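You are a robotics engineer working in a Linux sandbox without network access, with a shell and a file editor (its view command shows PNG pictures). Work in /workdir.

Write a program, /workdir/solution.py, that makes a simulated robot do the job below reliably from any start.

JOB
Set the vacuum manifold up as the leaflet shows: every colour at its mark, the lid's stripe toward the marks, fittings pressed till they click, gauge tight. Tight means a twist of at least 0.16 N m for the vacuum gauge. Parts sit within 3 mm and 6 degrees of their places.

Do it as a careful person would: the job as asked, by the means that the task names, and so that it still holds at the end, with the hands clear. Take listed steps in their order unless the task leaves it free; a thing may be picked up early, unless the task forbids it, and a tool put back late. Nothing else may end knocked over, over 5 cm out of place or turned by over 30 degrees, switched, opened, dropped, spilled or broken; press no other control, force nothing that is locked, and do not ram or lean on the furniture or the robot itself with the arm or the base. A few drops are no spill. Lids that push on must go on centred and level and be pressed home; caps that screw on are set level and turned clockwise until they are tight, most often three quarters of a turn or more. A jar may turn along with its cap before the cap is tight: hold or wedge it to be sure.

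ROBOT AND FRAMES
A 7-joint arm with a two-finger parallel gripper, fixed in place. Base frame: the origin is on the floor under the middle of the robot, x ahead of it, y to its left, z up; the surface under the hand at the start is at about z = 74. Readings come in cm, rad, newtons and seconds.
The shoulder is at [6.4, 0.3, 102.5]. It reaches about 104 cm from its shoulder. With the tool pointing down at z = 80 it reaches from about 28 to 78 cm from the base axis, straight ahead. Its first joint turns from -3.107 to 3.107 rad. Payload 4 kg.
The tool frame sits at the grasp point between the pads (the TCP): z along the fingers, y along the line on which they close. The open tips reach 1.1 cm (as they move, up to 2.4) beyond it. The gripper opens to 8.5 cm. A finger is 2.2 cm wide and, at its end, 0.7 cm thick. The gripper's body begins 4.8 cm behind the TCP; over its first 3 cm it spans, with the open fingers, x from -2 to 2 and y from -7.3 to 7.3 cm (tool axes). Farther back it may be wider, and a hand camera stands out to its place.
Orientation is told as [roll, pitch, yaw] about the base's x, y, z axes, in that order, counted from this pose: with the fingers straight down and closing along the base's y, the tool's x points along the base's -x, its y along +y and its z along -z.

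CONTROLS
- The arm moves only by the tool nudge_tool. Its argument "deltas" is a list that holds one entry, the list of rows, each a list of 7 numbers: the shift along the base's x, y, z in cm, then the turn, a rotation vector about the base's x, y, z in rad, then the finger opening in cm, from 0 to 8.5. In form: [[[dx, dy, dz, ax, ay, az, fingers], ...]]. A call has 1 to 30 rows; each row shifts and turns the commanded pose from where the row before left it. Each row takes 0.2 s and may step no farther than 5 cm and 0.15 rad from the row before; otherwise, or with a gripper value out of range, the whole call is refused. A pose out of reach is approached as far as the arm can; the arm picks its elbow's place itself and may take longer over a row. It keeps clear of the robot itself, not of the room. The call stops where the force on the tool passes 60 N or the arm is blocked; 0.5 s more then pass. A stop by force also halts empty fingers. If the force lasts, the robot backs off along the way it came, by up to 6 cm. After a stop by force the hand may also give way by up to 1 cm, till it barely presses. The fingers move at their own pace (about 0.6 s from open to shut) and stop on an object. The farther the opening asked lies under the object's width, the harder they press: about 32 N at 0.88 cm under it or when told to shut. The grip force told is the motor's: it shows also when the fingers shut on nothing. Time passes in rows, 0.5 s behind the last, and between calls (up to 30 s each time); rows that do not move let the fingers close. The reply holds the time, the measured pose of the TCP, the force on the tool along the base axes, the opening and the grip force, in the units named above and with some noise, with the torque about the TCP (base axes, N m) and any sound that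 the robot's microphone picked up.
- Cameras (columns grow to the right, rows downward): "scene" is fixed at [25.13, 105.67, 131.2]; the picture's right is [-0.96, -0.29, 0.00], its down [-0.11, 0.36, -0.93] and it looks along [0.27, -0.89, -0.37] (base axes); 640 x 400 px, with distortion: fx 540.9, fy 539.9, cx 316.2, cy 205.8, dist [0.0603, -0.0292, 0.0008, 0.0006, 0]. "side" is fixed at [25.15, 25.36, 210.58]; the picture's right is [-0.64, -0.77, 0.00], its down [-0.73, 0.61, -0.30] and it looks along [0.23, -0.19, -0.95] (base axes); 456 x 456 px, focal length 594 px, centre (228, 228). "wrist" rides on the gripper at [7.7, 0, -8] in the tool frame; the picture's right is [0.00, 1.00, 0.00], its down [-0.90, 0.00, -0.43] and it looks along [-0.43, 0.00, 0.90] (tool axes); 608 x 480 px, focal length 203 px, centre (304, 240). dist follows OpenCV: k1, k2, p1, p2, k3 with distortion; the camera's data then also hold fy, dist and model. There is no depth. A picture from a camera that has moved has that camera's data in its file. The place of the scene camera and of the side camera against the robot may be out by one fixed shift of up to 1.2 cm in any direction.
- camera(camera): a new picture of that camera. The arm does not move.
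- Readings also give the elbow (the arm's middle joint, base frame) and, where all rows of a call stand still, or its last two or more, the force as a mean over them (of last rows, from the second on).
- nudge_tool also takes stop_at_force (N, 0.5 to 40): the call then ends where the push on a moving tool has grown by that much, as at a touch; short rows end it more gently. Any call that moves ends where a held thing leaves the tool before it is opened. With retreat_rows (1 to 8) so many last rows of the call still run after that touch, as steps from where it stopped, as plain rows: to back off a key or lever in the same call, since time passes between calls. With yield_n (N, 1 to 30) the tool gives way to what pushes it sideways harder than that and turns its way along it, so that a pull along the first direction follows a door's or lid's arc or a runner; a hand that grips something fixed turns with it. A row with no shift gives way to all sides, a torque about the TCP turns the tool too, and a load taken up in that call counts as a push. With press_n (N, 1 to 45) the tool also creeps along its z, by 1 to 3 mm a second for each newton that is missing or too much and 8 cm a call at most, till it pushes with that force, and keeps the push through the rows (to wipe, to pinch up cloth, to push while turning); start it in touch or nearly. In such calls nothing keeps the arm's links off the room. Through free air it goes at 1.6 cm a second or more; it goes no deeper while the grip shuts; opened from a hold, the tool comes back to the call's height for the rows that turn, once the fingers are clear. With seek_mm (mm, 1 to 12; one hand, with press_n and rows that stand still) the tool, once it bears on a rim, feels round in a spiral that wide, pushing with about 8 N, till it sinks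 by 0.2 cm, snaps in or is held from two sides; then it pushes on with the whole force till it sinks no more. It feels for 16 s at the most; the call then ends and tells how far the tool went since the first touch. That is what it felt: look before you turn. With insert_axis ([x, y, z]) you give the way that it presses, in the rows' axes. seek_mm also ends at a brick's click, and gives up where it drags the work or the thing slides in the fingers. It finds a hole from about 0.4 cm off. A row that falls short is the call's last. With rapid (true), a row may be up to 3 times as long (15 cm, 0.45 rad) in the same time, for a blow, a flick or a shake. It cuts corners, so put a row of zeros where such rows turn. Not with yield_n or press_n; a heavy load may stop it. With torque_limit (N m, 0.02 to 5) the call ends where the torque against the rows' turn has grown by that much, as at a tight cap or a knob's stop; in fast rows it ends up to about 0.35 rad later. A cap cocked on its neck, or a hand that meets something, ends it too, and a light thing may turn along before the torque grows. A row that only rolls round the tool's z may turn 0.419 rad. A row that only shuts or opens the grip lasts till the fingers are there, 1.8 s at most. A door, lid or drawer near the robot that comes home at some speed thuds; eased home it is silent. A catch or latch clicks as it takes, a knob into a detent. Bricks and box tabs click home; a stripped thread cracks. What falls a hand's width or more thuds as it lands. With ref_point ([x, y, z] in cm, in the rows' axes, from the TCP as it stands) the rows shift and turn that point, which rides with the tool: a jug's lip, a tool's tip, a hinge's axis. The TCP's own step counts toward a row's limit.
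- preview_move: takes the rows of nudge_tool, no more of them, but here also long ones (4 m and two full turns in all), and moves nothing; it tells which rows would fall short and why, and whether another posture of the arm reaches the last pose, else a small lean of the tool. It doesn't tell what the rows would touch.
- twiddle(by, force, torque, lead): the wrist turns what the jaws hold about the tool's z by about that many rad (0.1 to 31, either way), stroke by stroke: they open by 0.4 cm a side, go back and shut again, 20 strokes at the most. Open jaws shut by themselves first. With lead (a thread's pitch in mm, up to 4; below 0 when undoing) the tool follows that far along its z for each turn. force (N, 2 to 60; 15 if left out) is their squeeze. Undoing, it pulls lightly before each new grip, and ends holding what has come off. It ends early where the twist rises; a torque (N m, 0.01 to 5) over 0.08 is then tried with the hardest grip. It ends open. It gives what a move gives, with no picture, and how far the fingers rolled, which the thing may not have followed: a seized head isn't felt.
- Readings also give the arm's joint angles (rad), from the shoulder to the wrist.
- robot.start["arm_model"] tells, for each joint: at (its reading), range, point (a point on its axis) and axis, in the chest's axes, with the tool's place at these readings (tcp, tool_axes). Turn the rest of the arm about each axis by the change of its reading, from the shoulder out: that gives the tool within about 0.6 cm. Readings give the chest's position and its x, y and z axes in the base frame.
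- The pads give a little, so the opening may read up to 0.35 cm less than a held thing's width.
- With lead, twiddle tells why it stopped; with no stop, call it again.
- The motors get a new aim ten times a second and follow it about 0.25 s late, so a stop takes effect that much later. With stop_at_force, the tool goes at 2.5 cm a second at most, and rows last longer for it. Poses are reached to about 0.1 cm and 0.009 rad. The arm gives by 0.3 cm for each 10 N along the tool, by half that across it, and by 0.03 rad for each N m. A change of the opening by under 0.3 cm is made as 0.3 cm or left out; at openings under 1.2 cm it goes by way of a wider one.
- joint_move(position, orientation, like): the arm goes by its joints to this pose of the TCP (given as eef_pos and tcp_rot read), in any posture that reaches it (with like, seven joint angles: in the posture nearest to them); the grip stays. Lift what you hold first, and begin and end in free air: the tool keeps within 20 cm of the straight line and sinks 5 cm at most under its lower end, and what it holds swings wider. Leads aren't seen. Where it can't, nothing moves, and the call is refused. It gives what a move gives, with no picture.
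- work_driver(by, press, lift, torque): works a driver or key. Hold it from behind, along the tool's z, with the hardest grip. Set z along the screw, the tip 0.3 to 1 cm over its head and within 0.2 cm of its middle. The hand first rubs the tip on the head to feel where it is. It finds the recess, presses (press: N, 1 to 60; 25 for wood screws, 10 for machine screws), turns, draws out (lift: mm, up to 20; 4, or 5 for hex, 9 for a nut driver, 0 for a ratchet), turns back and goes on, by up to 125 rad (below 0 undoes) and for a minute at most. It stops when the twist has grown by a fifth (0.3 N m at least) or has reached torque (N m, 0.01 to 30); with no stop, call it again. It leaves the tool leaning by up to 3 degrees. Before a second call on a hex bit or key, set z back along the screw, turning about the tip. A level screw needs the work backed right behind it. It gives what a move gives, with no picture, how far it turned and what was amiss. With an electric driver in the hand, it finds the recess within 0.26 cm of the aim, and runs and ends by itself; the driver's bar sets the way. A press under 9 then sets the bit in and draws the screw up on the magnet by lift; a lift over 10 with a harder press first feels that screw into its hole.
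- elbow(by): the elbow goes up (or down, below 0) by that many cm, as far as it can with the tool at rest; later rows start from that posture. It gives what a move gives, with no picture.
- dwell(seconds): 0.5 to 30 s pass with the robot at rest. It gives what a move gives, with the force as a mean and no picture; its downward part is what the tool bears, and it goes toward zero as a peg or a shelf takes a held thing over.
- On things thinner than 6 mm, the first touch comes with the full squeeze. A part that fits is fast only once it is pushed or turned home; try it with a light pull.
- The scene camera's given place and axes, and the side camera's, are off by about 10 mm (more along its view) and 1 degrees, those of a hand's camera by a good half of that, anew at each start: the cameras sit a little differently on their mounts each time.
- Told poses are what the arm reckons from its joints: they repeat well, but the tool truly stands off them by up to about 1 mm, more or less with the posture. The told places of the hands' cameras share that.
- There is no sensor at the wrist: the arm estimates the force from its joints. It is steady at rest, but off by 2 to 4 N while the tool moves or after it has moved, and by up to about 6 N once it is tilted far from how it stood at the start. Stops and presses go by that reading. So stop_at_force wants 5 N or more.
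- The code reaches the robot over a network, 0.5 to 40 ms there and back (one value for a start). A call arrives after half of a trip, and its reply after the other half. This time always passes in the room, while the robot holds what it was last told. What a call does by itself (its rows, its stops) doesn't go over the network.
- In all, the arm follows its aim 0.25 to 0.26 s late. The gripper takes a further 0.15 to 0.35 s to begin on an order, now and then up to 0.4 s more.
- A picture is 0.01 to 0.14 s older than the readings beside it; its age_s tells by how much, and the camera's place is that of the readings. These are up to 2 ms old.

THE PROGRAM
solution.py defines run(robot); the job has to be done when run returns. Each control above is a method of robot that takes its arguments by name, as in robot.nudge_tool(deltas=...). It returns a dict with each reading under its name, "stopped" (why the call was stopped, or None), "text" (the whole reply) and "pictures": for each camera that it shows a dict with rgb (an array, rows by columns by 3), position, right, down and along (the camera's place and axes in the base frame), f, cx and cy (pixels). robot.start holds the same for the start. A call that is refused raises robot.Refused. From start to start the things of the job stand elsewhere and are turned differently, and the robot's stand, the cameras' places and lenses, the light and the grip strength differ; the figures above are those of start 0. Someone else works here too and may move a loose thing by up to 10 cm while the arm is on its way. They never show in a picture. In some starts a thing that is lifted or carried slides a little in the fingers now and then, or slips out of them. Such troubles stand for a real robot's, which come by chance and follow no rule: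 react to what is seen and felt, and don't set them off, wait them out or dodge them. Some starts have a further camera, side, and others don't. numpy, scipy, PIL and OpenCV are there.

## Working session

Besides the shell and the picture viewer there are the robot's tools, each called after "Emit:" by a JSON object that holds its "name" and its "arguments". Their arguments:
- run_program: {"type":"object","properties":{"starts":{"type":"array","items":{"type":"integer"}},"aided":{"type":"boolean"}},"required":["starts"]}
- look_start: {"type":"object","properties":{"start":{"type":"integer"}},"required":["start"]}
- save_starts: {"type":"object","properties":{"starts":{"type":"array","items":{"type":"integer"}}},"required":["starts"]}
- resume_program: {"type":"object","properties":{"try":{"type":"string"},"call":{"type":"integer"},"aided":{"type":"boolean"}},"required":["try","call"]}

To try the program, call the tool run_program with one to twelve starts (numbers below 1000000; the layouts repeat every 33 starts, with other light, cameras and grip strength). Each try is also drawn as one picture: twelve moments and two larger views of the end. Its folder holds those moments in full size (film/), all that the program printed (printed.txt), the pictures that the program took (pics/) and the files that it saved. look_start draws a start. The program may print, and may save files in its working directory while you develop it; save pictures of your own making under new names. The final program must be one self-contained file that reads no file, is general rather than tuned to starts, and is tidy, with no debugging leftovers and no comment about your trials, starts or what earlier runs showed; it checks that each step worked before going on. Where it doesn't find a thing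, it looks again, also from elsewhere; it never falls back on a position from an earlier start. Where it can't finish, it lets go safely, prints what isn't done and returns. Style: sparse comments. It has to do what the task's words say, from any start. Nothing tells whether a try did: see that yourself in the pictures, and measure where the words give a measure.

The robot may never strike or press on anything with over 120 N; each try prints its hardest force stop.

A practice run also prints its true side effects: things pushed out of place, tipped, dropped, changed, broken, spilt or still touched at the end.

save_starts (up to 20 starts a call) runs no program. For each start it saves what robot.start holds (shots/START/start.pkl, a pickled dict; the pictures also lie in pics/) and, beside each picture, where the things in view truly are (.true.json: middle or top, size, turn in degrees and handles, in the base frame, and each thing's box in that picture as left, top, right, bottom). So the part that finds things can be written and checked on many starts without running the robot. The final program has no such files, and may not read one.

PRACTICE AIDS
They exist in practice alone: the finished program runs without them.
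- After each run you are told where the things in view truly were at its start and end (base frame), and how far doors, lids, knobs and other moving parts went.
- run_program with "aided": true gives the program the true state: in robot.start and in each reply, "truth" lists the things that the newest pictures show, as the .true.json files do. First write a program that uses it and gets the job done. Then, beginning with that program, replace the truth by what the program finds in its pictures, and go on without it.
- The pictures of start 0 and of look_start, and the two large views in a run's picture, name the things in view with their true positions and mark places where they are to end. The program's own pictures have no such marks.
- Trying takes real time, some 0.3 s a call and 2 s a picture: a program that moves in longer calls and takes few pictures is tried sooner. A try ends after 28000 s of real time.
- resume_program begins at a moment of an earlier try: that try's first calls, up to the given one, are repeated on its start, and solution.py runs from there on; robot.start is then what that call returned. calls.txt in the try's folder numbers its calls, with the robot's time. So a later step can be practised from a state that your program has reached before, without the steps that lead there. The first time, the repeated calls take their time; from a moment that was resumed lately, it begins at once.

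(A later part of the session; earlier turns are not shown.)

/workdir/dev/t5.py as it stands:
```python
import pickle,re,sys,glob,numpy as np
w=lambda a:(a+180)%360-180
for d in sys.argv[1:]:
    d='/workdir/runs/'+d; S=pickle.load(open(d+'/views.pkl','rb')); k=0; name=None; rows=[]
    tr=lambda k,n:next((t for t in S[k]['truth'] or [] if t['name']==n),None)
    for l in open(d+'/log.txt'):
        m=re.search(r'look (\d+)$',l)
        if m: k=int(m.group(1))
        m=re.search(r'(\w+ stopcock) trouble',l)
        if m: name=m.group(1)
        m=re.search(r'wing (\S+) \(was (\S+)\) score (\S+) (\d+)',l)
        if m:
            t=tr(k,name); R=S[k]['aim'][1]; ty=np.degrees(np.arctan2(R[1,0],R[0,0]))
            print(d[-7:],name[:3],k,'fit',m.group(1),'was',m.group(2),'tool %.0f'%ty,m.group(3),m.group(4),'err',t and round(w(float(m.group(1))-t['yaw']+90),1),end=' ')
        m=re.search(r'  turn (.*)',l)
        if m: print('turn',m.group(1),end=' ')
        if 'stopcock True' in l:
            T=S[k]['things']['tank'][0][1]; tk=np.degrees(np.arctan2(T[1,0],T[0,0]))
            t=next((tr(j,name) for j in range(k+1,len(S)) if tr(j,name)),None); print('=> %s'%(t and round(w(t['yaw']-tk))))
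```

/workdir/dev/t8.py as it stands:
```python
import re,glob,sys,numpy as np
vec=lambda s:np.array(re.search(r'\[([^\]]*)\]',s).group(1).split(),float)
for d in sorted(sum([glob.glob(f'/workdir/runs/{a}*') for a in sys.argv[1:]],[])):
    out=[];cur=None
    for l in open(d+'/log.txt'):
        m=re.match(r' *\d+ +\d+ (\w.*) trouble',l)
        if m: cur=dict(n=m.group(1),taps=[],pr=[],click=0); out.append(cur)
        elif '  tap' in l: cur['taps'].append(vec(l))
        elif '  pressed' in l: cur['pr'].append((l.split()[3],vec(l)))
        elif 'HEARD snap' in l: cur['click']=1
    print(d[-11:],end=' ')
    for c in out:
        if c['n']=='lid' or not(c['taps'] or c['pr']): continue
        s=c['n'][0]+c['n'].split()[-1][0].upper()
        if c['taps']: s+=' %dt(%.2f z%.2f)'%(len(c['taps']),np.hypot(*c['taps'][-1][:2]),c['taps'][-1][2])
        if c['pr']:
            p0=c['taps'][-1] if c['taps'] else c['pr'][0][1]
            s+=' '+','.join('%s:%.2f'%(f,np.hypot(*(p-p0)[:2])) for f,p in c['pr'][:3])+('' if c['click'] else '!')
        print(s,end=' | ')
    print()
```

```bash
cd /workdir; cat src/f_find.py
```

```text
# ---------------------------------------------------------------- finding things

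def blobs(view, kind, least=6):
    """Picture centres and areas of the patches of one kind of surface."""
    mask = ((view.share(kind) > 127) & (view.free > 0)).astype(np.uint8)
    _, _, stats, centres = cv2.connectedComponentsWithStats(mask)
    keep = np.nonzero(stats[1:, 4] >= least)[0] + 1
    return centres[keep], stats[keep, 4]


def find_tank(views):
    guesses = []
    for view in views:
        spots = {c: view.on_plane(blobs(view, c)[0], TABLE + MARK_Z) for c in COLOURS}
        x = dict(zip(ORDER, PLACES))
        for a, b in combinations(COLOURS, 2):
            for p in spots[a]:
                for q in spots[b][np.abs(np.linalg.norm(spots[b] - p, axis=1) / (x[b] - x[a]) - 1) < 0.12]:
                    pose = flat((p + q) / 2, heading(q - p)) * Pose((-(x[a] + x[b]) / 2, -MARK_Y, -MARK_Z))
                    miss = [np.linalg.norm(spots[c] - pose((x[c], MARK_Y, MARK_Z)), axis=1).min(initial=1.0) for c in COLOURS]
                    guesses.append((sum(miss), pose, view))
    fits = [fit_flat(MARKS, pose, [view], reaches=(5, 3, 2)) for _, pose, view in sorted(guesses, key=lambda g: g[0])[:6]]
    best = max(fits, key=lambda f: f.score * min(f.count, 100), default=None)
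    return best.pose if best and best.score > 0.35 else None


def calibrate(lens, tank, views):
    """Refines the camera's place on the tool, and the tank's pose, from views of the marks."""
    for _ in range(3):
        seen = []
        for view in views:
            own = fit_flat(MARKS, tank, [view], rise=0.5, spin=0.05, reaches=(12, 8, 5, 3, 2))
            points, uv, normal, owner = outline(MARKS, own.pose, view)
            if own.score > 0.4 and len(uv) > 40:
                offset, strength = find_edges(MARKS, view, uv, normal, owner, 2.5)
                k = strength > 0.5
                seen.append((view, points[k], (uv + normal * offset[:, None])[k], normal[k], np.c_[PLACES[owner[k]], np.full((k.sum(), 2), (MARK_Y, MARK_Z))]))

        def solve(x):
            return MOUNT * Pose(x[:3], turn(x[3:6])), tank.moved(np.r_[x[6:9], 0, 0, x[9]])

        def misses(x):
            mount, pose = solve(x)
            out = [x[:3] / 0.6, x[3:6] / 0.01, x[10:] / 0.05, [(pose.p[2] - TABLE) / 0.02]]
            for view, points, uv, normal, middle in seen:
                points = middle + (points - middle) * (1 + x[10], 1 + x[11], 1)
                out.append(((view.project(pose(points), view.tool * mount)[0] - uv) * normal).sum(1))
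            return np.concatenate(out)

        result = least_squares(misses, np.zeros(12), loss="soft_l1", f_scale=0.5)
        lens.mount, tank = solve(result.x)
        for view in views:
            view.draw_gripper()
    log('calibrated', len(seen), 'mad %.2f' % np.median(np.abs(result.fun)), tank.p, lens.mount.p)  #DBG
    return tank


def consensus(views, kind, points, blur=0.0, least=1, blockers=()):
    """How well the views that see each point agree on a kind of surface there; nan where too few see it."""
    total, count = np.zeros(points.shape[:-1]), np.zeros(points.shape[:-1])
    for view in views:
        image = view.share(kind)
        if blur:
            image = cv2.GaussianBlur(image, (0, 0), blur * view.f / max(view.eye.p[2] - TABLE - 2, 8))
        seen = view.sees(points, blockers)
        total += look_up(image, view.project(points)[0]) * seen / 255
        count += seen
    return np.where(count >= least, total / np.maximum(count, 1), np.nan)


class Ground:
    """The table top as the views show it: how far it extends, and where it is bare."""

    def __init__(self, views):
        cells = lattice(np.arange(20.0, 112), np.arange(-90.0, 85), [TABLE])[:, :, 0]
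        bare = (np.nan_to_num(consensus(views, "table", cells)) > 0.55).astype(np.uint8)
        _, labels, stats, _ = cv2.connectedComponentsWithStats(cv2.morphologyEx(bare, cv2.MORPH_OPEN, np.ones((3, 3), np.uint8)))
        self.bare = cells[(labels > 0) & (stats[labels, 4] > 0.1 * stats[1:, 4].max())]
        self.edges = ConvexHull(self.bare[:, :2]).equations

    def margin(self, points):
        return -(points[..., :2] @ self.edges[:, :2].T + self.edges[:, 2]).max(-1)


def sweep(thing, views, area, ground, blockers=()):
    """The best few places for a large flat thing within an area (x0, x1, y0, y1)."""
    cells = lattice(np.arange(area[0] - 14, area[1] + 14, 0.5), np.arange(area[2] - 14, area[3] + 14, 0.5), [TABLE])[:, :, 0]
    on_table = ground.margin(cells) > -1.5
    maps = {(kind, z): np.where(on_table, np.nan_to_num(consensus(views, kind, cells + z * Z, blockers=blockers), nan=0.25), kind == "table").astype(np.float32)
            for kind, z in {probe[:2] for probe in thing.probes}}
    best = []
    for yaw in deg(np.arange(-thing.facing, thing.facing, 5)):
        score = 0
        for kind, z, weight, points in thing.probes:
            offsets = np.round(points @ turn(Z * yaw)[:2, :2].T * 2).astype(int)
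            r = np.abs(offsets).max()
            kernel = np.zeros((2 * r + 1, 2 * r + 1), np.float32)
            np.add.at(kernel, tuple((offsets + r).T), weight / len(points))
            score = score + cv2.filter2D(maps[kind, z], -1, kernel, borderType=cv2.BORDER_CONSTANT)
        score = np.where(on_table & (cells[..., 0] > area[0]), score, -9)
        at = np.unravel_index(score.argmax(), score.shape)
        best.append((score[at], flat(cells[at] + thing.floor * Z, yaw)))
    return [pose for _, pose in sorted(best, key=lambda b: -b[0])[:6]]


def unexplained(view, kind, solids, ground):
    """The view's patches of one kind, without the room beyond the table and without the given solids."""
    rows, columns = view.free.shape
    pixels = lattice(np.arange(1.5, rows, 4), np.arange(1.5, columns, 4))[..., ::-1]
    mask = cv2.resize(((ground.margin(view.on_plane(pixels, TABLE)) > 0) | (kind in HUES)).astype(np.uint8), (columns, rows))
    for solid in solids:
        uv, depth = view.project(solid.pose(corners(-solid.half - 0.25, solid.half + 0.25)))
        if depth.max() > 1:
            cv2.fillConvexPoly(mask, cv2.convexHull(np.clip(uv, -3e4, 3e4).astype(np.int32)), 0)
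    rest = copy(view)
    rest.free = view.free * mask
    rest.maps = {kind: view.share(kind) * rest.free}
    return rest


def seeds(views, kind, area, ground, taken, blockers, blur, count):
    """Points in space where the views agree on a patch of one kind of surface."""
    step, height = (0.6, 9.5 if kind in HUES else 6.5) if area[3] - area[2] > 45 else (0.45, 21)
    points = lattice(np.arange(area[0], area[1], step), np.arange(area[2], area[3], step), TABLE + np.arange(0.6, height, step)).reshape(-1, 3)
    points = points[(ground.margin(points) > -1.5) & (np.hypot(points[:, 0], points[:, 1]) < REACH)]
    points = points[np.nan_to_num(consensus(views, kind, points, blur, 2)) > 0.12]
    for solid in taken:
        points = points[solid.distance(points) > 0.15]
    score = np.nan_to_num(consensus(views, kind, points, blur, 2, blockers))
    if kind not in HUES:
        score -= np.nan_to_num(consensus(views, kind, points, 3 * blur, 2, blockers)) * 0.7
    score *= 1 - 1 / np.maximum(sum(view.sees(points, blockers) for view in views), 1)
    out = []
    while len(out) < count and score.max(initial=0) > 0.08:
        out.append(points[score.argmax()])
        score[np.linalg.norm((points - out[-1]) * (1, 1, 0.5), axis=1) < 1.2 + blur] = 0
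    return out


def best_views(views, point, blockers=(), count=3):
    """The nearest views that see a point."""
    views = sorted((v for v in views if v.sees(point[None], blockers)[0]), key=lambda v: np.linalg.norm(v.eye.p - point))
    return views[:count]


def in_the_way(blockers, views, point, radius):
    around = point + np.r_[corners([-radius] * 3, [radius] * 3) * 0.7, np.eye(3) * radius, -np.eye(3) * radius, [(0, 0, 0)]]
    return [box for box in blockers if any(box.hides(around, view.eye.p).any() for view in views) or box.distance(point) < radius]


def fit_lying(thing, pose, views, shift=0.6, **more):
    middle = pose(thing.pivot)
    return fit(thing.model, lambda x: flat(middle + (*x[:2], 0), x[2]) * Pose(-middle) * pose * flat((0, 0, 0), x[3]), [shift, shift, 0.3, thing.spin], views, **more)


def refine(thing, pose, views, blockers=(), reaches=(4, 3, 2, 1.5)):
    if isinstance(thing, (PartsTray, LidTray, Tank)):
        return fit_flat(thing.model, pose, views, reaches=reaches, blockers=blockers)

    def fitted(start, steps, **more):
        return fit_free(thing.model, start, views, thing.pivot, spin=thing.spin, reaches=steps, blockers=blockers, **more)

    result = fitted(pose, reaches)
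    if len(reaches) < 3:
        return result
    loose = dict(shift=1e-3, play=1.5) if thing.keys else {}
    if thing.keys:
        result = fitted(result.pose, (3, 2, 1.5), **loose)
    if between(result.pose.R[:, 2], Z) < 0.06:
        plumb = Pose(result.pose(thing.pivot), align(result.pose.R[:, 2], Z) @ result.pose.R) * Pose(-np.array(thing.pivot))
        floors = [z for z in (TABLE, TABLE + TRAY_TOP) if abs(plumb.p[2] - z) < 0.35 and not thing.keys]
        if floors:
            plumb = fit_flat(thing.model, plumb + (floors[0] - plumb.p[2]) * Z, views, rise=0.02, reaches=reaches[-3:], blockers=blockers)
        else:
            plumb = fitted(plumb, reaches[-3:], tilt=1e-4, **loose)
        result = plumb if plumb.score > 0.87 * result.score else result
    elif thing.keys and abs(result.pose.R[2, 2]) < 0.55:
        middle = result.pose(thing.pivot)
        laid = thing.laid(result.pose, TABLE + TRAY_TOP * (middle[2] > TABLE + thing.radius + 0.6))
        if abs(laid(thing.pivot)[2] - middle[2]) < 0.5:
            lying = fit_lying(thing, laid, views, reaches=(5, 3, 2), blockers=blockers)
            lying = fit_lying(thing, lying.pose, views, 1e-3, reaches=(3, 2, 1.5), blockers=blockers, play=1.5)
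            result = lying if lying.score > (0.88 + 0.25 * between(laid.R[:, 2], result.pose.R[:, 2])) * result.score else result
    if thing.keys:
        result.like = likeness(thing, result.pose.p[None], result.pose.R[None, :, 2], views, blockers, 0.05)[0]  #DBG
        result.score = np.sqrt(result.edges * ramp(likeness(thing, result.pose.p[None], result.pose.R[None, :, 2], views, blockers, 0.05)[0], 0.6, 0.95))
    return result


def along_row(thing, result, views, blockers=()):
    """A fit of the lid or rack, or a better one a few holes farther along."""
    others = [refine(thing, result.pose * Pose((3.3 * k, 0, 0)), views, blockers, (5, 3, 2, 1.5)) for k in (-2, -1, 1, 2) if result.score < 1.4 * thing.least]
    return max([result] + others, key=merit)


def merit(result):
    return result.score * min(1, result.count / 50) if result.pose.p[2] > TABLE - 1 else 0


def likeness(thing, origins, axes, views, blockers, doubt=1.0):
    """For many poses of a round thing, how well its colours are seen on it and are absent beside it."""
    total, weight = np.zeros(len(origins)), 1e-6
    for view in views:
        ray = view.eye.p - origins - thing.pivot[2] * axes
        side = np.cross(axes, ray)
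        angle = np.round(np.arctan2(np.linalg.norm(side, axis=1), (axes * ray).sum(1)) / SIGHT_ANGLES[1]).astype(int)
        side /= np.linalg.norm(side, axis=1, keepdims=True) + 1e-9
        frames = np.stack([np.cross(side, axes), side, axes], 1)
        for kind, wanted, local, weights in thing.samples:
            points = origins[:, None] + local @ frames
            seen = view.sees(points, blockers) * weights[angle]
            share = view.match(kind, view.project(points)[0])
            unseen = doubt * (weights[angle] - seen + 0.15 * weights.max(0)).sum(1)
            total = total + (seen * np.where(wanted, share, 1 - share)).sum(1) + 0.62 * unseen
            weight = weight + seen.sum(1) + unseen
    return total / weight


def guess_at(thing, seed, key, views, blockers):
    """Likely poses of a round thing that has its point `key` near the seed, with their likeness."""
    axes = np.array([level(yaw) * np.cos(deg(pitch)) + Z * np.sin(deg(pitch)) for pitch in thing.pitches
                     for yaw in np.arange(0, 2 * PI, PI / 12 if abs(pitch) < 90 else 7)])
    middles = np.tile(seed, (len(axes), 1))
    rng = np.random.default_rng(0)
    for spread, keep, brood in ((1.0, 16, 12), (0.7, 10, 30), (0.35, 6, 30)):
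        middles, axes = np.repeat(middles, brood, 0), np.repeat(axes, brood, 0)
        shake = rng.normal(size=(2, len(axes), 3)) * spread * (np.arange(len(axes)) % brood > 0)[:, None]
        middles, axes = middles + 0.3 * shake[0], axes + 0.12 * shake[1]
        axes /= np.linalg.norm(axes, axis=1, keepdims=True)
        origins = middles - key[2] * axes
        score = likeness(thing, origins, axes, views, blockers) - (np.minimum(origins[:, 2], middles[:, 2] - thing.radius / 2) < TABLE - 0.2)
        chosen = []
        while len(chosen) < keep:
            chosen.append((score.max(), score.argmax()))
            score = np.where(axes @ axes[chosen[-1][1]] > np.cos(0.3), score - 1, score)
        middles, axes = middles[[k for _, k in chosen]], axes[[k for _, k in chosen]]
    guesses = [(s, Pose(m - key[2] * a, align(Z, a + 1e-6 * X))) for (s, _), m, a in zip(chosen, middles, axes)]
    standing = [(s, pose) for s, pose in guesses[3:] if pose.R[2, 2] > 0.95 and s > guesses[0][0] - 0.06]
    return [(s, pose) for s, pose in guesses[:3] if s > guesses[0][0] - 0.04] + standing[:1]


def fit_at(thing, seed, key, views, blockers, poses=None):
    """The best fit of a small thing that has its point `key` near the seed."""
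    views = best_views(views, seed + 0.4 * Z, blockers, 4)
    if len(views) < 2:
        return Fit(Pose(), 0, 0)
    blockers = in_the_way(blockers, views, seed, thing.length * 0.7)
    poses = poses or [pose for _, pose in guess_at(thing, seed, key, views, blockers)]
    rolls = [Pose(R=turn(Z * a)) for a in np.arange(0, 6.2, PI / 3 if thing.spin > 0.1 else 7)]
    rough = [refine(thing, pose * roll, views[:3], blockers, (5, 3)) for pose in poses for roll in rolls]
    return max((refine(thing, f.pose, views[:3], blockers, (4, 3, 2, 1.5)) for f in sorted(rough, key=merit)[-2:]), key=merit)


def band_vote(tube, pose, views):
    """How clearly the best side views show a standing tube's colour at this pose."""
    votes = [0.0]
    for view in views:
        ray = unit(pose.inv()(view.eye.p) - tube.pivot)
        points = pose([0.75 * level(heading(ray) + a) + z * Z for a in (-0.7, 0, 0.7) for z in (5.5, 6.2, 6.9)])
        if ray[2] < 0.97 and view.sees(points).all():
            votes.append(float(view.match(tube.colour, view.project(points)[0]).mean()))
    return np.mean(sorted(votes)[-max(2, len(votes) // 2):])


class Target:
    """Poses to set a thing at, the height to come in at, and how far short of them it may be let go."""

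    def __init__(self, poses, above=4.0, spare=0.0):
        self.poses, self.above, self.spare = poses, above, spare


class Seat:
    """A place on a parent thing: the point where a thing's origin ends, and how deep it sinks to get there."""

    def __init__(self, parent, point, depth, yaws=deg(np.arange(0, 360, 15)), spare=0.0):
        self.parent, self.point, self.depth, self.yaws, self.spare = parent, point, depth, yaws, spare

    @property
    def ready(self):
        return self.parent.done or not self.parent.seat

    @property
    def pose(self):
        return flat(self.parent.pose(self.point), self.parent.pose.yaw)

    def target(self):
        return Target([self.pose * flat((0, 0, 0), yaw) for yaw in self.yaws], self.depth + 1.6, self.spare)

    def holds(self, thing, pose):
        if not self.ready:
            return False
        off = pose(thing.pivot) - self.pose(thing.pivot)
        turned = len(self.yaws) < 3 and np.abs(wrap(pose.yaw - self.pose.yaw - np.array(self.yaws))).min() > 0.06
        return pose.R[2, 2] > 0.93 and np.hypot(*off[:2]) < 0.5 and -0.9 < off[2] < 0.45 and not turned


class Scene:
    """All the things of the job and where they were last seen."""

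    def __init__(self):
        self.tank, self.leaflet, self.parts_tray, self.lid_tray = Tank("tank"), Leaflet("leaflet"), PartsTray("parts tray"), LidTray("lid tray")
        self.gauge, self.rack, self.lid, self.plug = Gauge("gauge"), Rack("rack"), Lid("lid"), Plug("plug")
        self.tubes, self.stopcocks, self.columns = ([kind(c) for c in COLOURS] for kind in (Tube, Stopcock, Column))
        self.things = [self.tank, self.leaflet, self.parts_tray, self.lid, self.rack, self.lid_tray, self.gauge, *self.tubes, *self.columns, *self.stopcocks, self.plug]
        self.ground = None
        x = dict(zip(ORDER, PLACES))
        self.gauge.seat = Seat(self.tank, GAUGE_PORT - 0.5 * Z, 0.5)
        self.rack.seat = Seat(self.tank, (0, 0, TANK_FLOOR), RIM_Z - TANK_FLOOR, (0, PI))
        self.lid.seat = Seat(self.tank, (0, 0, RIM_Z - LIP), LIP, (0,))
        for tube in self.tubes:
            tube.seat = Seat(self.rack, (x[tube.colour], 0, 0.35), RACK_TOP - 0.35, spare=1.6)
        for fitting in self.stopcocks + [self.plug]:
            fitting.seat = Seat(self.lid, (x[fitting.colour], 0, PORT_TOP - LUER), LUER)
        for column, stopcock in zip(self.columns, self.stopcocks):
            column.seat = Seat(stopcock, (0, 0, stopcock.length - LUER), LUER)
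        self.steps = [[self.gauge], [self.rack], self.tubes, [self.lid], self.stopcocks + [self.plug], self.columns]

    @property
    def lying(self):
        return [t for t in self.things if t.keys and t.pose and not t.upright]

    def solids(self, *without):
        return [solid for t in self.things if (t.pose or t.last) and t not in without for solid in t.solids(t.pose or t.last)]

    def blockers(self, *without):
        return [solid for t in self.things if t.pose and t not in without for solid in t.opaque(t.pose)]

    def obstacles(self, *without):
        return Obstacles(self.solids(*without))

    def place(self, thing, pose):
        """Gives a thing a new pose; what is mounted on it goes along."""
        for other in self.things:
            if other.rides_on(thing) and other is not thing:
                other.pose = pose * (thing.pose.inv() * other.pose)
        thing.pose = pose

    def refit(self, thing, views, reaches=(4, 3, 2, 1.5)):
        blockers = in_the_way(self.blockers(thing), views, thing.centre, thing.length * 0.7) if thing.keys else self.blockers(thing)
        return refine(thing, thing.pose, views, blockers, reaches)

    def credible(self, thing, result, without=(), keen=0.0):
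        """Whether a fit is good, and for a small thing: whether it rests on something without sinking into it."""
        good = merit(result) > thing.least - max(keen, 0.12 * bool(thing.keys and thing.seat.holds(thing, result.pose)))
        if not good or not thing.keys:
            return good
        others = self.obstacles(thing, *without)
        axis = result.pose(np.outer(np.linspace(0, 1, 11), Z) * thing.length)
        return others.gap(axis[6:10]) > 0.3 and others.gap(axis, 4) < thing.radius + 0.8

    def search(self, things, views, area, keen=0.0):
        """Looks for things within an area (x0, x1, y0, y1). Sets the poses of those it finds, and gives the others."""
        missing = list(things)

        def take(thing, result):
            if thing in missing and self.credible(thing, result, missing, keen):
                thing.pose, thing.merit = result.pose, merit(result)
                missing.remove(thing)

        for thing in [t for t in things if not t.keys]:
            covers = [s for t in (self.lid, self.rack) if t.pose and t not in missing and thing is self.lid_tray for s in t.opaque(t.pose)]
            poses = sweep(thing, views, area, self.ground, covers)
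            fits = [refine(thing, pose, best_views(views, pose.p, count=4), covers, (8, 6, 4, 3, 2)) for pose in poses] if thing.model else [Fit(poses[0], 1, 100)]
            best = max(fits, key=merit)
            take(thing, along_row(thing, best, best_views(views, best.pose.p, count=4)) if thing in (self.lid, self.rack) else best)
        votes = [(band_vote(tube, slot, views), tube, slot) for tube in missing if tube in self.tubes for slot in self.slots(tube)]
        for vote, tube, slot in sorted(votes, key=lambda v: -v[0]):
            take(tube, Fit(slot, vote, 100))
        for kind, key_of in self.keyed(missing):
            wanted = [t for t in key_of if t in missing]
            taken, blockers = self.solids(*missing), self.blockers(*missing)
            if not wanted:
                continue
            alike = [Box(self.tank.pose, (-9.3, MARK_Y - 0.7, MARK_Z - 0.1), (9.3, MARK_Y + 0.7, MARK_Z))] + (blockers if kind not in HUES else [
                s for t in self.things if t.pose and t not in missing and (t.colour == kind or t is self.leaflet) for s in t.solids(t.pose)])
            rest = [unexplained(view, kind, alike, self.ground) for view in views]
            spots = seeds(rest, kind, area, self.ground, taken, blockers, 0.5 * min(t.radius for t in wanted), 2 + len(wanted))
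            fits = [[fit_at(t, seed, key_of[t], views, blockers) for seed in spots] +
                    [fit_at(t, pose(t.pivot), t.pivot, views, blockers, [pose]) for pose in self.expected(t)
                     if likeness(t, pose.p[None], pose.R[None, :, 2], best_views(views, pose(t.pivot), blockers), blockers, 0.05)[0] > 0.63] for t in wanted]
            print("FITS", kind, [[(np.round(f.pose(t.pivot)).astype(int).tolist(), "%.2f %.2f %.2f" % (f.edges, f.like, merit(f))) for f in row if merit(f) > 0.3] for t, row in zip(wanted, fits)]) if "VERBOSE" in globals() else 0  #DBG
            choices = [[(t, f) for f in row if self.credible(t, f, missing, keen)] + [None] for t, row in zip(wanted, fits)]
            sets = [[c for c in choice if c] for choice in product(*choices)]
            apart = [s for s in sets if all(np.linalg.norm(f.pose(key_of[t]) - g.pose(key_of[u])) > 1.2 for (t, f), (u, g) in combinations(s, 2))]
            for thing, result in max(apart, key=lambda s: sum(merit(f) - 0.25 + 0.08 * t.stays(f.pose) for t, f in s)):
                take(thing, result)
        return missing

    def slots(self, thing):
        """The poses in which a small thing can stand in the holes of its tray."""
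        tray = self.lid_tray if thing in (self.plug, self.gauge) else self.parts_tray
        return [tray.pose * Pose(point) for point in thing.slots if tray.pose]

    def expected(self, thing):
        return self.slots(thing) + [pose for pose in (thing.pose or thing.last, thing.seat.ready and thing.seat.pose) if pose]

    def keyed(self, things):
        """The small things in groups that share a kind of surface to look for."""
        groups = {}
        for thing in things:
            for kind, key in thing.keys:
                groups.setdefault((kind, thing is self.gauge), {})[thing] = key
        return [(kind, group) for (kind, _), group in groups.items()]
```

```bash
cd /workdir; cat src/c_vision.py; cat dev/z_dbg.py dev/z_run.py
```

```text
# ---------------------------------------------------------------- pictures and model fitting

TABLE_RGB = np.array([0.62, 0.68, 0.66], np.float32)
HUES = {"red": (5, 13), "orange": (24, 11), "brass": (40, 16), "yellow": (51, 15), "green": (128, 24), "blue": (217, 17), "purple": (282, 30)}
MOUNT = Pose((7.7, 0, -8), Rotation.from_matrix([[0, -0.9029, -0.4299], [1, 0, 0], [0, -0.4299, 0.9029]]).as_matrix())


def ramp(x, lo, hi):
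    return np.clip((x - lo) / (hi - lo), 0, 1)


class Lens:
    """What is learnt about the wrist camera: where it sits on the tool, how its told place differs from the arm's, and the table's colour."""

    def __init__(self):
        self.mount, self.table, self.gain, self.offsets = MOUNT, None, 1.0, []

    def learn_colour(self, view, raw):
        x, y = np.meshgrid(np.arange(45.0, 85), np.arange(-50.0, 60))
        uv, depth = view.project(np.c_[x.ravel(), y.ravel(), np.full(x.size, TABLE)])
        c = look_up(raw, uv[(depth > 0) & view.open_at(uv)])
        c = c[c.mean(1) > 0.4 * np.percentile(c.mean(1), 90)]
        c = c[c[:, 2] / c[:, 0] > np.median(c[:, 2] / c[:, 0])]
        chroma = c / c[:, 1:2]
        centre = np.median(chroma, 0)
        for _ in range(5):
            centre = np.median(chroma[np.abs(chroma - centre).max(1) < 0.04], 0)
        self.table = centre.astype(np.float32)

    def balance(self, raw):
        rgb = raw * (TABLE_RGB / TABLE_RGB[1] / self.table)
        c = cv2.resize(rgb, None, fx=0.25, fy=0.25, interpolation=cv2.INTER_AREA).reshape(-1, 3)
        c = c[c[:, 1] > 0.3]
        table = np.abs(c / c[:, 1:2] - TABLE_RGB / TABLE_RGB[1]).max(1) < 0.03
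        if table.sum() > 300:
            self.gain = float(TABLE_RGB[1] / np.median(c[table, 1]))
        return rgb * self.gain


def look_up(image, uv):
    grid = np.asarray(uv, np.float32).reshape(-1, 2)
    n = len(grid)
    grid = grid[None] if 0 < n < 30000 else np.concatenate([grid, np.zeros((1024 - n % 1024, 2), np.float32)]).reshape(-1, 1024, 2)
    out = cv2.remap(image, grid, None, cv2.INTER_LINEAR, borderMode=cv2.BORDER_REPLICATE)
    return out.reshape(-1, *image.shape[2:])[:n].reshape(np.shape(uv)[:-1] + image.shape[2:])


class View:
    def __init__(self, picture, opening, lens):
        told = Pose(picture["position"], Rotation.from_matrix(np.c_[picture["right"], picture["down"], picture["along"]]).as_matrix())
        self.tool, self.lens, self.opening = told * MOUNT.inv(), lens, opening
        self.f, self.centre = picture["f"], np.array([picture["cx"], picture["cy"]]) - 0.5
        self.rgb, self.maps, self.placed = np.asarray(picture["rgb"], np.float32) / 255, {}, (None, None, None)
        self.draw_gripper()
        if lens.table is None:
            lens.learn_colour(self, self.rgb)
        self.rgb = cv2.GaussianBlur(lens.balance(self.rgb), (0, 0), 0.6)

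    @property
    def eye(self):
        if self.placed[:2] != (self.tool, self.lens.mount):
            self.placed = self.tool, self.lens.mount, self.tool * self.lens.mount
        return self.placed[2]

    def project(self, points, eye=None):
        eye = eye or self.eye
        q = (np.asarray(points, float) - eye.p) @ eye.R
        return q[..., :2] / np.maximum(q[..., 2:], 0.2) * self.f + self.centre, q[..., 2]

    def rays(self, uv):
        uv = np.asarray(uv, float)
        return np.concatenate([(uv - self.centre) / self.f, np.ones(uv.shape[:-1] + (1,))], -1) @ self.eye.R.T

    def on_plane(self, uv, z):
        ray, o = self.rays(uv), self.eye.p
        return o + ray * (z - o[2]) / np.minimum(ray[..., 2:], -0.02)

    def draw_gripper(self):
        mask = np.ones(self.rgb.shape[:2], np.uint8)
        for solid in finger_solids(self.opening):
            uv = self.project(self.tool(solid))[0]
            cv2.fillConvexPoly(mask, cv2.convexHull(np.clip(uv, -3000, 3000).astype(np.int32)), 0)
        mask = cv2.erode(mask, np.ones((5, 5), np.uint8))
        mask[:3], mask[-3:], mask[:, :3], mask[:, -3:] = 0, 0, 0, 0
        self.free = mask

    def open_at(self, uv):
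        return look_up(self.free, uv) > 0

    def sees(self, points, blockers=()):
        uv, depth = self.project(points)
        ok = (depth > 1) & self.open_at(uv)
        for box in blockers:
            ok &= ~box.hides(points, self.eye.p)
        return ok

    def match(self, kind, uv):
        return look_up(self.share(kind), uv) * np.float32(1 / 255)

    def share(self, kind):
        """How well each pixel matches a kind of surface, from 0 to 255."""
        if kind not in self.maps:
            h, s, v = cv2.split(cv2.cvtColor(self.rgb, cv2.COLOR_RGB2HSV))
            if kind in HUES:
                hue, width = HUES[kind]
                off = np.abs((h - hue + 180) % 360 - 180)
                floor = {"yellow": 0.33, "orange": 0.33, "brass": 0.42, "purple": 0.12}.get(kind, 0.24)
                m = ramp(off, width + 5, width - 3) * ramp(s, floor, floor + 0.2) * ramp(v, 0.08, 0.16)
            elif kind == "pale":
                warm = ramp((self.rgb[..., 0] - self.rgb[..., 2]) / (v + 0.05), -0.01, 0.05)
                m = np.maximum(warm * ramp(v, 0.46, 0.6), ramp(v, 0.73, 0.79)) * ramp(s, 0.42, 0.3)
            elif kind == "table":
                off = self.rgb / (self.rgb[..., 1:2] + 0.01) - TABLE_RGB / TABLE_RGB[1]
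                m = ramp(np.abs(off).max(2), 0.11, 0.06) * ramp(off[..., 0] - off[..., 2], 0.13, 0.08) * ramp(v, 0.3, 0.4) * ramp(v, 0.86, 0.8)
            elif kind == "grey":
                m = ramp(v, 0.24, 0.3) * ramp(v, 0.6, 0.53) * ramp(s, 0.18, 0.12) * (1 - self.share("table") / 255)
            elif kind == "dark":
                v = v / np.maximum(cv2.blur(v, (81, 81)) / 0.62, 1)
                m = ramp(v, 0.34, 0.22) * ramp(s * v, 0.14, 0.08)
            else:
                m = np.ones_like(v)
            self.maps[kind] = (m * 255).astype(np.uint8)
        return self.maps[kind]


class Shape:
    """A convex piece of a model: a solid, or a patch on one that shows from the side its normal points to."""

    def __init__(self, points, kind, normal=None, on=None, weight=1.0):
        self.points, self.kind, self.normal, self.on, self.weight = np.array(points, float), kind, normal, on, weight
        self.centre = self.points.mean(0)


def drum(kind, z0, z1, r0, r1=None, x=0.0, **more):
    return Shape(np.r_[ring(r0, z0, x), ring(r1 or r0, z1, x)], kind, **more)


def outline(model, pose, view, spacing=2.0, blockers=()):
    """Points on the visible edges of a model, with their picture normals and the shape each belongs to."""
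    eye = view.eye
    local = pose.inv()(eye.p)
    drawn = []
    for k, shape in enumerate(model):
        if shape.normal is not None and unit(local - shape.centre) @ shape.normal < 0.12:
            continue
        uv, depth = view.project(pose(shape.points), eye)
        if depth.min() < 1:
            continue
        order = cv2.convexHull(uv.astype(np.float32), returnPoints=False).ravel()
        if len(order) < 3:
            continue
        a = uv[order]
        side = np.roll(a, -1, 0) - a
        length = np.linalg.norm(side, axis=1) + 1e-9
        normal = np.c_[side[:, 1], -side[:, 0]] / length[:, None]
        base = shape if shape.on is None else model[shape.on]
        far = np.linalg.norm(base.centre - local) - (shape.on is not None) * 1e-3 * (k + 1)
        drawn.append((far, k, order, a, normal, length, depth[order]))
    out = []
    for far, k, order, a, normal, length, depth in drawn:
        shape = model[k]
        if shape.weight == 0:
            continue
        ends = np.cumsum(length)
        n = int(np.clip(ends[-1] / spacing, 8, 140))
        s = (np.arange(n) + 0.5) * ends[-1] / n
        i = np.searchsorted(ends, s)
        j = (i + 1) % len(a)
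        t = 1 - (ends[i] - s) / length[i]
        uv = a[i] + (a[j] - a[i]) * t[:, None]
        t = (t * depth[i] / (t * depth[i] + (1 - t) * depth[j]))[:, None]
        points = shape.points[order[i]] * (1 - t) + shape.points[order[j]] * t
        keep = np.ones(n, bool)
        for far2, k2, _, a2, normal2, _, _ in drawn:
            if k2 != k and (far2 < far or model[k2].kind == shape.kind):
                if model[k2].on == k or shape.on == k2:
                    continue
                reach = ((uv + 0.5 * normal[i]) @ normal2.T - (a2 * normal2).sum(1)).max(1)
                keep &= reach > (1.0 if far2 < far else 0.0)
        out.append((points[keep], uv[keep], normal[i][keep], np.full(keep.sum(), k)))
    if not out:
        return np.zeros((0, 3)), np.zeros((0, 2)), np.zeros((0, 2)), np.zeros(0, int)
    out = [np.concatenate(column) for column in zip(*out)]
    keep = view.sees(pose(out[0]), blockers)
    return tuple(column[keep] for column in out)


def find_edges(model, view, uv, normal, owner, reach):
    """For each outline point, the offset along its normal to the best edge, and that edge's strength."""
    steps = np.arange(-reach - 2, reach + 2.01, 0.5)
    line = uv[:, None] + steps[None, :, None] * normal[:, None]
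    rgb = look_up(view.rgb, line)
    slope = rgb[:, 2:] - rgb[:, :-2]
    size = np.linalg.norm(slope, axis=2) / (0.25 + (rgb[:, 2:] + rgb[:, :-2]).mean(2) / 2)
    size = size[:, 3:-3]
    rise = (rgb[:, 8:] - rgb[:, :-8]).mean(2)
    match = np.ones_like(size)
    kinds = np.array([shape.kind for shape in model])[owner]
    for kind in set(kinds):
        rows = kinds == kind
        if kind in ("darker", "lighter"):
            match[rows] = rise[rows] * (1 if kind == "darker" else -1) > 0
        elif kind != "any":
            share = view.match(kind, line[rows])
            inner, outer = share[:, :-8], share[:, 8:]
            match[rows] = inner * (1 - outer * (1.0 if kind in HUES else 0.6))
            if kind == "dark":
                match[rows] *= rise[rows] > 0
            elif kind == "pale":
                match[rows] = 0.35 + 0.65 * match[rows]
    steps = steps[4:-4]
    peak = np.zeros(size.shape, bool)
    peak[:, 1:-1] = (size[:, 1:-1] >= size[:, :-2]) & (size[:, 1:-1] > size[:, 2:])
    strength = np.tanh(size / 0.12) * match * peak
    best = np.argmax((strength + 0.1 * size * (strength > 0.2)) * np.exp(-0.5 * (steps / reach) ** 2), 1).clip(1, len(steps) - 2)
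    rows = np.arange(len(uv))
    a, b, c = size[rows, best - 1], size[rows, best], size[rows, best + 1]
    return steps[best] + 0.5 * np.clip(0.5 * (a - c) / np.minimum(a - 2 * b + c, -1e-6), -1, 1), strength[rows, best]


class Fit:
    """A model's pose, the share of its outline that lies on picture edges, and how much outline was seen."""

    def __init__(self, pose, score, count, x=np.zeros(7)):
        self.pose, self.score, self.edges, self.count, self.x = pose, score, score, count, x


def fit(model, place, sigma, views, reaches=(4, 3, 2, 1.5), blockers=(), spacing=2.0, play=1e-3):
    """Fits the parameters x of place(x) -> Pose, each held near 0 by its sigma, to the edges in the views.
    Each picture may be shifted by about `play` pixels, as the cameras' places are not exact."""
    n, sigma = len(sigma), np.r_[sigma, np.full(2 * len(views), play)]
    x = np.zeros(len(sigma))
    weights = np.array([shape.weight for shape in model])
    for reach in reaches:
        pose = place(x[:n])
        shifted = [place(x[:n] + d * 1e-4) for d in np.eye(n)]
        J, offset, strength, weight = [], [], [], []
        for k, view in enumerate(views):
            points, uv, normal, owner = outline(model, pose, view, spacing, blockers)
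            if not len(uv):
                continue
            own = slice(n + 2 * k, n + 2 * k + 2)
            o, s = find_edges(model, view, uv + x[own], normal, owner, reach)
            base = view.project(pose(points))[0]
            rows = np.zeros((len(uv), len(x)))
            rows[:, :n], rows[:, own] = np.stack([((view.project(q(points))[0] - base) * normal).sum(1) * 1e4 for q in shifted], 1), normal
            J.append(rows), offset.append(o), strength.append(s), weight.append(weights[owner])
        if not J:
            return Fit(pose, 0.0, 0)
        J, offset, strength, weight = (np.concatenate(c) for c in (J, offset, strength, weight))
        step = np.zeros(len(x))
        for scale in (reach, reach / 2, reach / 3):
            w = weight * strength / (1 + ((offset - J @ step) / scale) ** 2) ** 2 * 0.5
            H = J.T @ (J * w[:, None]) + np.diag(sigma ** -2)
            step = np.linalg.solve(H, J.T @ (w * offset) - x / sigma ** 2)
        x = x + step
    near = np.exp(-0.5 * ((offset - J @ step) / 0.8) ** 2)
    return Fit(place(x[:n]), float((weight * strength * near).sum() / weight.sum()), len(offset), x)


def fit_flat(model, pose, views, shift=1.0, rise=0.01, spin=0.1, **more):
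    return fit(model, pose.moved, [shift, shift, rise, 1e-4, 1e-4, spin], views, **more)


def fit_free(model, pose, views, pivot, shift=0.6, tilt=0.3, spin=0.3, **more):
    """Fits all six freedoms, in the model's own axes and about its point `pivot`."""
    before, after = pose * Pose(pivot), Pose(-np.asarray(pivot, float))
    return fit(model, lambda x: before * Pose(x[:3], turn(x[3:])) * after, [shift] * 3 + [tilt, tilt, spin], views, **more)



import pickle, time, os, traceback
np.set_printoptions(precision=2, suppress=True, linewidth=250)
_T0 = time.time(); _S = dict(calls=0, clock=0, views=[])
def log(*a):
    with open("log.txt", "a") as f: print("%4d %5.0f" % (_S["calls"], _S["clock"]), *[np.array(x).round(2) if isinstance(x, tuple) else x for x in a], file=f)
class Spy:
    def __init__(s, robot): s.r = robot; s.start = robot.start; s.Refused = robot.Refused
    def __getattr__(s, name):
        def call(**kw):
            _S["calls"] += 1; r = getattr(s.r, name)(**kw); _S["clock"] = r.get("clock", _S["clock"])
            if name == "camera": _S["truth"] = r.get("truth")
            with open("replies.txt", "a") as f: print(_S["calls"], name, {k: v for k, v in kw.items() if k != "deltas"}, len(kw.get("deltas", [[]])[0]), r["text"].replace("\n", " | "), file=f)
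            return r
        return call
def state(job):
    P = lambda p: None if p is None else (p.p, p.R)
    g = job.scene.ground
    return dict(calls=_S["calls"], truth=_S.get("truth"), mount=P(job.lens.mount), table=job.lens.table, things={t.name: (P(t.pose), t.merit, t.done) for t in job.scene.things},
                held=job.held and job.held.name, hold=P(job.hold), opening=job.arm.opening, q=job.arm.q, aim=P(job.arm.aim), rounds=job.rounds,
                offset=np.median(job.lens.offsets, 0))
def restore(job, d, ground=None):
    P = lambda p: None if p is None else Pose(*p)
    job.lens.mount, job.lens.table, job.rounds = P(d["mount"]), d["table"], d["rounds"]
    for t in job.scene.things:
        p, t.merit, t.done = d["things"][t.name]; t.pose = P(p)
    if ground: job.scene.ground = Ground.__new__(Ground); job.scene.ground.__dict__ = ground
    job.arm.aim = P(d["aim"]); job.arm.grip = min(d["opening"], 8.5)
_look = Hand.look
def look(self):
    v = _look(self); _S["views"].append(state(self)); pickle.dump(_S["views"], open("views.pkl", "wb")); log("  look", len(_S["views"]) - 1); return v
Hand.look = look
def mark(job, name):
    if not job.lens.offsets: return
    pickle.dump((state(job), job.scene.ground.__dict__), open("state_%d.pkl" % _S["calls"], "wb")); log("MARK", name, "real %.0f" % (time.time() - _T0))
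def begin(robot, resume=None):
    job = Job(Spy(robot))
    if resume:
        d, g = pickle.load(open(resume, "rb")); restore(job, d, g); _S["calls"] = d["calls"]
    return job

KNOWN={'clock','eef_pos','tcp_rot','force','torque','opening','gripper_force','joint angles','elbow',"joints allow a turn about the tool's z of",'chest position','chest axes','text','pictures','mean force','truth'}
def run(robot):
    job = begin(robot, RESUME)
    try:
        if not RESUME:
            job.begin(); mark(job, "survey")
            log("missing", [t.name for t in job.scene.things if not t.pose])
        for k, things in enumerate(job.scene.steps):
            if str(k + 1) in str(UPTO) and not job.work(things):
                for t in things:
                    if not t.done: mark(job, t.name + " False")
                if k in (1, 3): break
        job.end(); mark(job, "end")
    except Exception:
        log(traceback.format_exc()); print(traceback.format_exc()[-150:])
```

```bash
cd /workdir/dev; python3 t5.py $(ls ../runs | grep ^032) 2>&1 | tail -40; python3 t8.py 032 2>&1 | tail -70; nproc; free -g
```

```text
start12 blu 89 fit 97.1 was 100.2 tool 100 0.25 154 err -0.9 turn 72.6 0.0 turn -0.0 0.0 => 1
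start12 gre 101 fit 83.8 was 83.1 tool 83 0.29 155 err 0.8 turn 86.0 0.0 turn -0.7 0.0 => -1
start12 red 118 fit 25.3 was 23.7 tool 24 0.46 154 err 2.3 turn 144.5 0.0 turn -0.2 0.0 => -2
start12 pur 130 fit 99.9 was 102.8 tool 103 0.33 153 err None turn 69.9 -0.5 turn -0.5 -0.5 => None
start12 yel 174 fit -93.6 was -95.4 tool -96 0.39 156 err 0.4 turn -96.6 0.0 turn 0.3 0.0 => -1
start15 red 133 fit 87.4 was 86.1 tool 86 0.55 151 err 1.4 turn 84.8 -0.5 turn -0.4 -0.5 => -9
start15 yel 142 fit 66.1 was 68.0 tool 68 0.55 152 err -1.9 turn 106.2 -0.25 turn -0.2 -0.25 => 6
start15 pur 151 fit 56.4 was 54.1 tool 54 0.56 151 err None turn 115.8 -0.5 turn -0.1 -0.5 => None
start15 blu 176 fit -14.5 was -15.8 tool -16 0.37 151 err 2.5 turn -173.2 0.25 turn 0.2 0.25 => -8
start15 gre 185 fit 129.1 was 128.3 tool 128 0.40 151 err 1.1 turn 43.2 -0.25 turn 0.4 -0.25 => 3
_start2 yel 86 fit 67.9 was 66.0 tool 66 0.56 135 err 0.9 turn 99.9 0.0 turn -0.2 0.0 => -1
_start2 pur 95 fit 107.2 was 107.3 tool 107 0.51 136 err None turn 60.7 -0.25 turn -0.1 -0.25 => None
_start2 red 116 fit 64.7 was 64.1 tool 64 0.64 136 err 0.7 turn 103.2 0.0 turn -0.2 0.0 => 0
_start2 gre 129 fit 36.5 was 36.1 tool 36 0.42 136 err 0.5 turn 131.4 0.0 turn -0.2 0.0 => -1
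_start2 blu 138 fit 31.5 was 30.9 tool 31 0.43 138 err 0.5 turn 136.4 0.0 turn -0.3 0.0 => 1
start22 yel 99 fit -104.6 was -105.2 tool -106 0.60 159 err 0.4 turn -73.5 0.0 turn -0.0 0.0 => 0
start22 red 170 fit 33.3 was 34.8 tool 35 0.56 159 err -0.7 turn 148.6 0.0 turn 0.1 0.0 => 1
start22 gre 182 fit 95.9 was 96.4 tool 96 0.37 159 err -0.1 turn 86.0 -0.25 turn -0.0 -0.25 => 7
start22 pur 197 fit 28.0 was 24.5 tool 24 0.41 159 err None turn 153.9 -0.5 turn -0.0 -0.5 => None
start22 blu 207 fit 61.5 was 65.5 tool 66 0.40 156 err -2.5 turn 120.3 -0.25 turn 0.4 -0.25 => 10
_start4 red 83 fit -17.0 was -18.2 tool -18 0.48 158 err 2.0 turn -163.6 0.5 turn -0.0 0.5 => 2
_start4 pur 152 fit -92.8 was -93.8 tool -94 0.42 158 err None turn -87.8 0.5 turn -0.0 0.5 => None
_start4 gre 165 fit 46.7 was 46.8 tool 47 0.43 158 err -0.3 turn 132.7 0.0 turn -0.2 0.0 => 1
_start4 blu 177 fit 60.2 was 64.1 tool 64 0.39 156 err -1.8 turn 119.2 0.0 turn -0.3 0.0 => 2
_start9 blu 83 fit 17.0 was 16.3 tool 16 0.35 157 err 1.0 turn 160.3 0.0 turn 0.1 0.0 => 0
_start9 yel 117 fit 43.5 was 43.1 tool 43 0.44 158 err 0.5 turn 133.8 0.0 turn -0.3 0.0 => 1
_start9 red 133 fit -67.1 was -68.9 tool -69 0.49 158 err 0.9 turn -115.6 0.75 turn 0.1 0.75 => 6
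_start9 pur 147 fit 90.4 was 90.8 tool 91 0.35 159 err None turn 86.9 0.0 turn -0.5 0.0 => None
_start9 gre 162 fit 46.2 was 46.8 tool 47 0.32 158 err 0.2 turn 131.1 -0.25 turn -0.2 -0.25 => 6
/032_start0 
032_start12 bS 3t(0.17 z0.28) | bS 15:0.00,24:0.04 | gS 2t(0.11 z0.25) | gS 15:0.00,24:0.09 | pP 1t(0.01 z0.11) 15:0.09,24:0.08 | rS 1t(0.05 z0.35) | rS 15:0.00,24:0.09 | pS 1t(0.04 z0.31) | pS 15:0.00,24:0.08 | yS 3t(0.14 z0.32) | yS 15:0.00,24:0.09 | rC 12t(0.26 z0.09) 15:0.28,24:0.46,30:0.56! | gC 14t(0.32 z0.39) 15:0.16 | bC 10t(0.21 z0.62) 15:0.08,24:0.29 | pC 14t(0.45 z0.13) 15:0.04,24:0.19,30:0.33! | pC 9t(0.32 z0.18) 15:0.04,24:0.19,30:0.36! | yC 7t(0.40 z0.19) 15:0.08,24:0.43,30:0.59 | pC 11t(0.34 z0.40) 15:0.13,24:0.40,30:0.68! | yC 7t(0.27 z0.33) 15:0.02 | rC 7t(0.33 z0.18) 15:0.03,24:0.13,30:0.28! | rC 7t(0.27 z0.37) 15:0.07 | 
032_start15 rS 7t(0.13 z-0.05) | rS 15:0.00,24:0.08 | yS 1t(0.04 z-0.06) | yS 15:0.00,24:0.04 | pS 10t(0.16 z0.02) | pS 15:0.00,24:0.04 | pP 4t(0.15 z-0.08) | pP 15:0.00,24:0.04 | bS 2t(0.10 z-0.14) | bS 15:0.00,24:0.04 | gS 1t(0.07 z0.02) | gS 15:0.00,24:0.02 | 
/032_start2 yS 2t(0.12 z0.29) | yS 15:0.00,24:0.14 | pS 3t(0.09 z0.29) | pS 15:0.00,24:0.16 | pP 1t(0.05 z0.21) | pP 15:0.00,24:0.01 | rS 1t(0.09 z0.20) | rS 15:0.00,24:0.07 | gS 1t(0.02 z0.28) | gS 15:0.00,24:0.09 | bS 3t(0.16 z0.30) | bS 15:0.00,24:0.06 | yC 3t(0.11 z0.24) 15:0.19,24:0.39 | rC 6t(0.24 z0.26) 15:0.05 | gC 2t(0.13 z0.22) 15:0.14,24:0.35 | pC 3t(0.17 z0.12) 15:0.15,24:0.29 | bC 7t(0.29 z0.23) 15:0.10,24:0.27 | 
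032_start22 yS 2t(0.09 z0.15) | yS 15:0.00,24:0.09 | pP 5t(0.32 z0.09) 15:0.04,24:0.30,30:0.29! | rS 1t(0.04 z0.12) | rS 15:0.00,24:0.11 | gS 2t(0.16 z0.03) | gS 15:0.00,24:0.10 | pS 2t(0.14 z0.10) | pS 15:0.00,24:0.02 | bS 1t(0.05 z0.07) | bS 15:0.00,24:0.11,30:0.10 | gC 13t(0.32 z-0.00) 15:0.17 | bC 2t(0.21 z0.12) 15:0.23 | pC 10t(0.43 z-0.07) 15:0.32,24:0.53,30:0.48! | yC 14t(0.30 z0.03) 15:0.20 | rC 14t(0.26 z0.02) 15:0.24 | 
/032_start4 rS 4t(0.09 z0.15) | rS 15:0.00,24:0.03 | pP 8t(0.33 z-0.04) | pS 6t(0.19 z0.17) | pS 15:0.00,24:0.02 | gS 1t(0.08 z0.14) | gS 15:0.00,24:0.04 | bS 1t(0.04 z0.20) | bS 15:0.00,24:0.10 | yS 9t(0.39 z0.16) | pP 15:0.00,24:0.04 | bC 10t(0.26 z0.06) 15:0.12,24:0.35,30:0.48! | pC 2t(0.18 z0.12) 15:0.13,24:0.34 | bC 8t(0.25 z0.11) 15:0.21 | rC 8t(0.36 z0.08) 15:0.09,24:0.32,30:0.49! | rC 6t(0.28 z0.02) 15:0.12,24:0.46,30:0.68! | rC 22t(0.27 z0.11) 15:0.28 | 
/032_start9 bS 2t(0.07 z0.49) | bS 15:0.00,24:0.04,30:0.04 | pS 28t(0.14 z1.10) | pP 10t(0.29 z0.39) | pP 15:0.00,24:0.01 | yS 9t(0.34 z0.42) | yS 15:0.00,24:0.06 | rS 5t(0.16 z0.42) | rS 15:0.00,24:0.05 | pS 4t(0.27 z0.41) | pS 15:0.00,24:0.06 | gS 3t(0.06 z0.38) | gS 15:0.00,24:0.04 | pC 9t(0.38 z0.38) 15:0.04,24:0.32,30:0.61! | pC 6t(0.15 z0.43) 15:0.05 | yC 3t(0.15 z0.47) 15:0.18 | gC 7t(0.25 z0.43) 15:0.16 | rC 3t(0.17 z0.49) 15:0.11 | bC 8t(0.34 z0.41) 15:0.13 | 
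2
               total        used        free      shared  buff/cache   available
Mem:               3           0           3           0           0           3
Swap:              0           0           0
```

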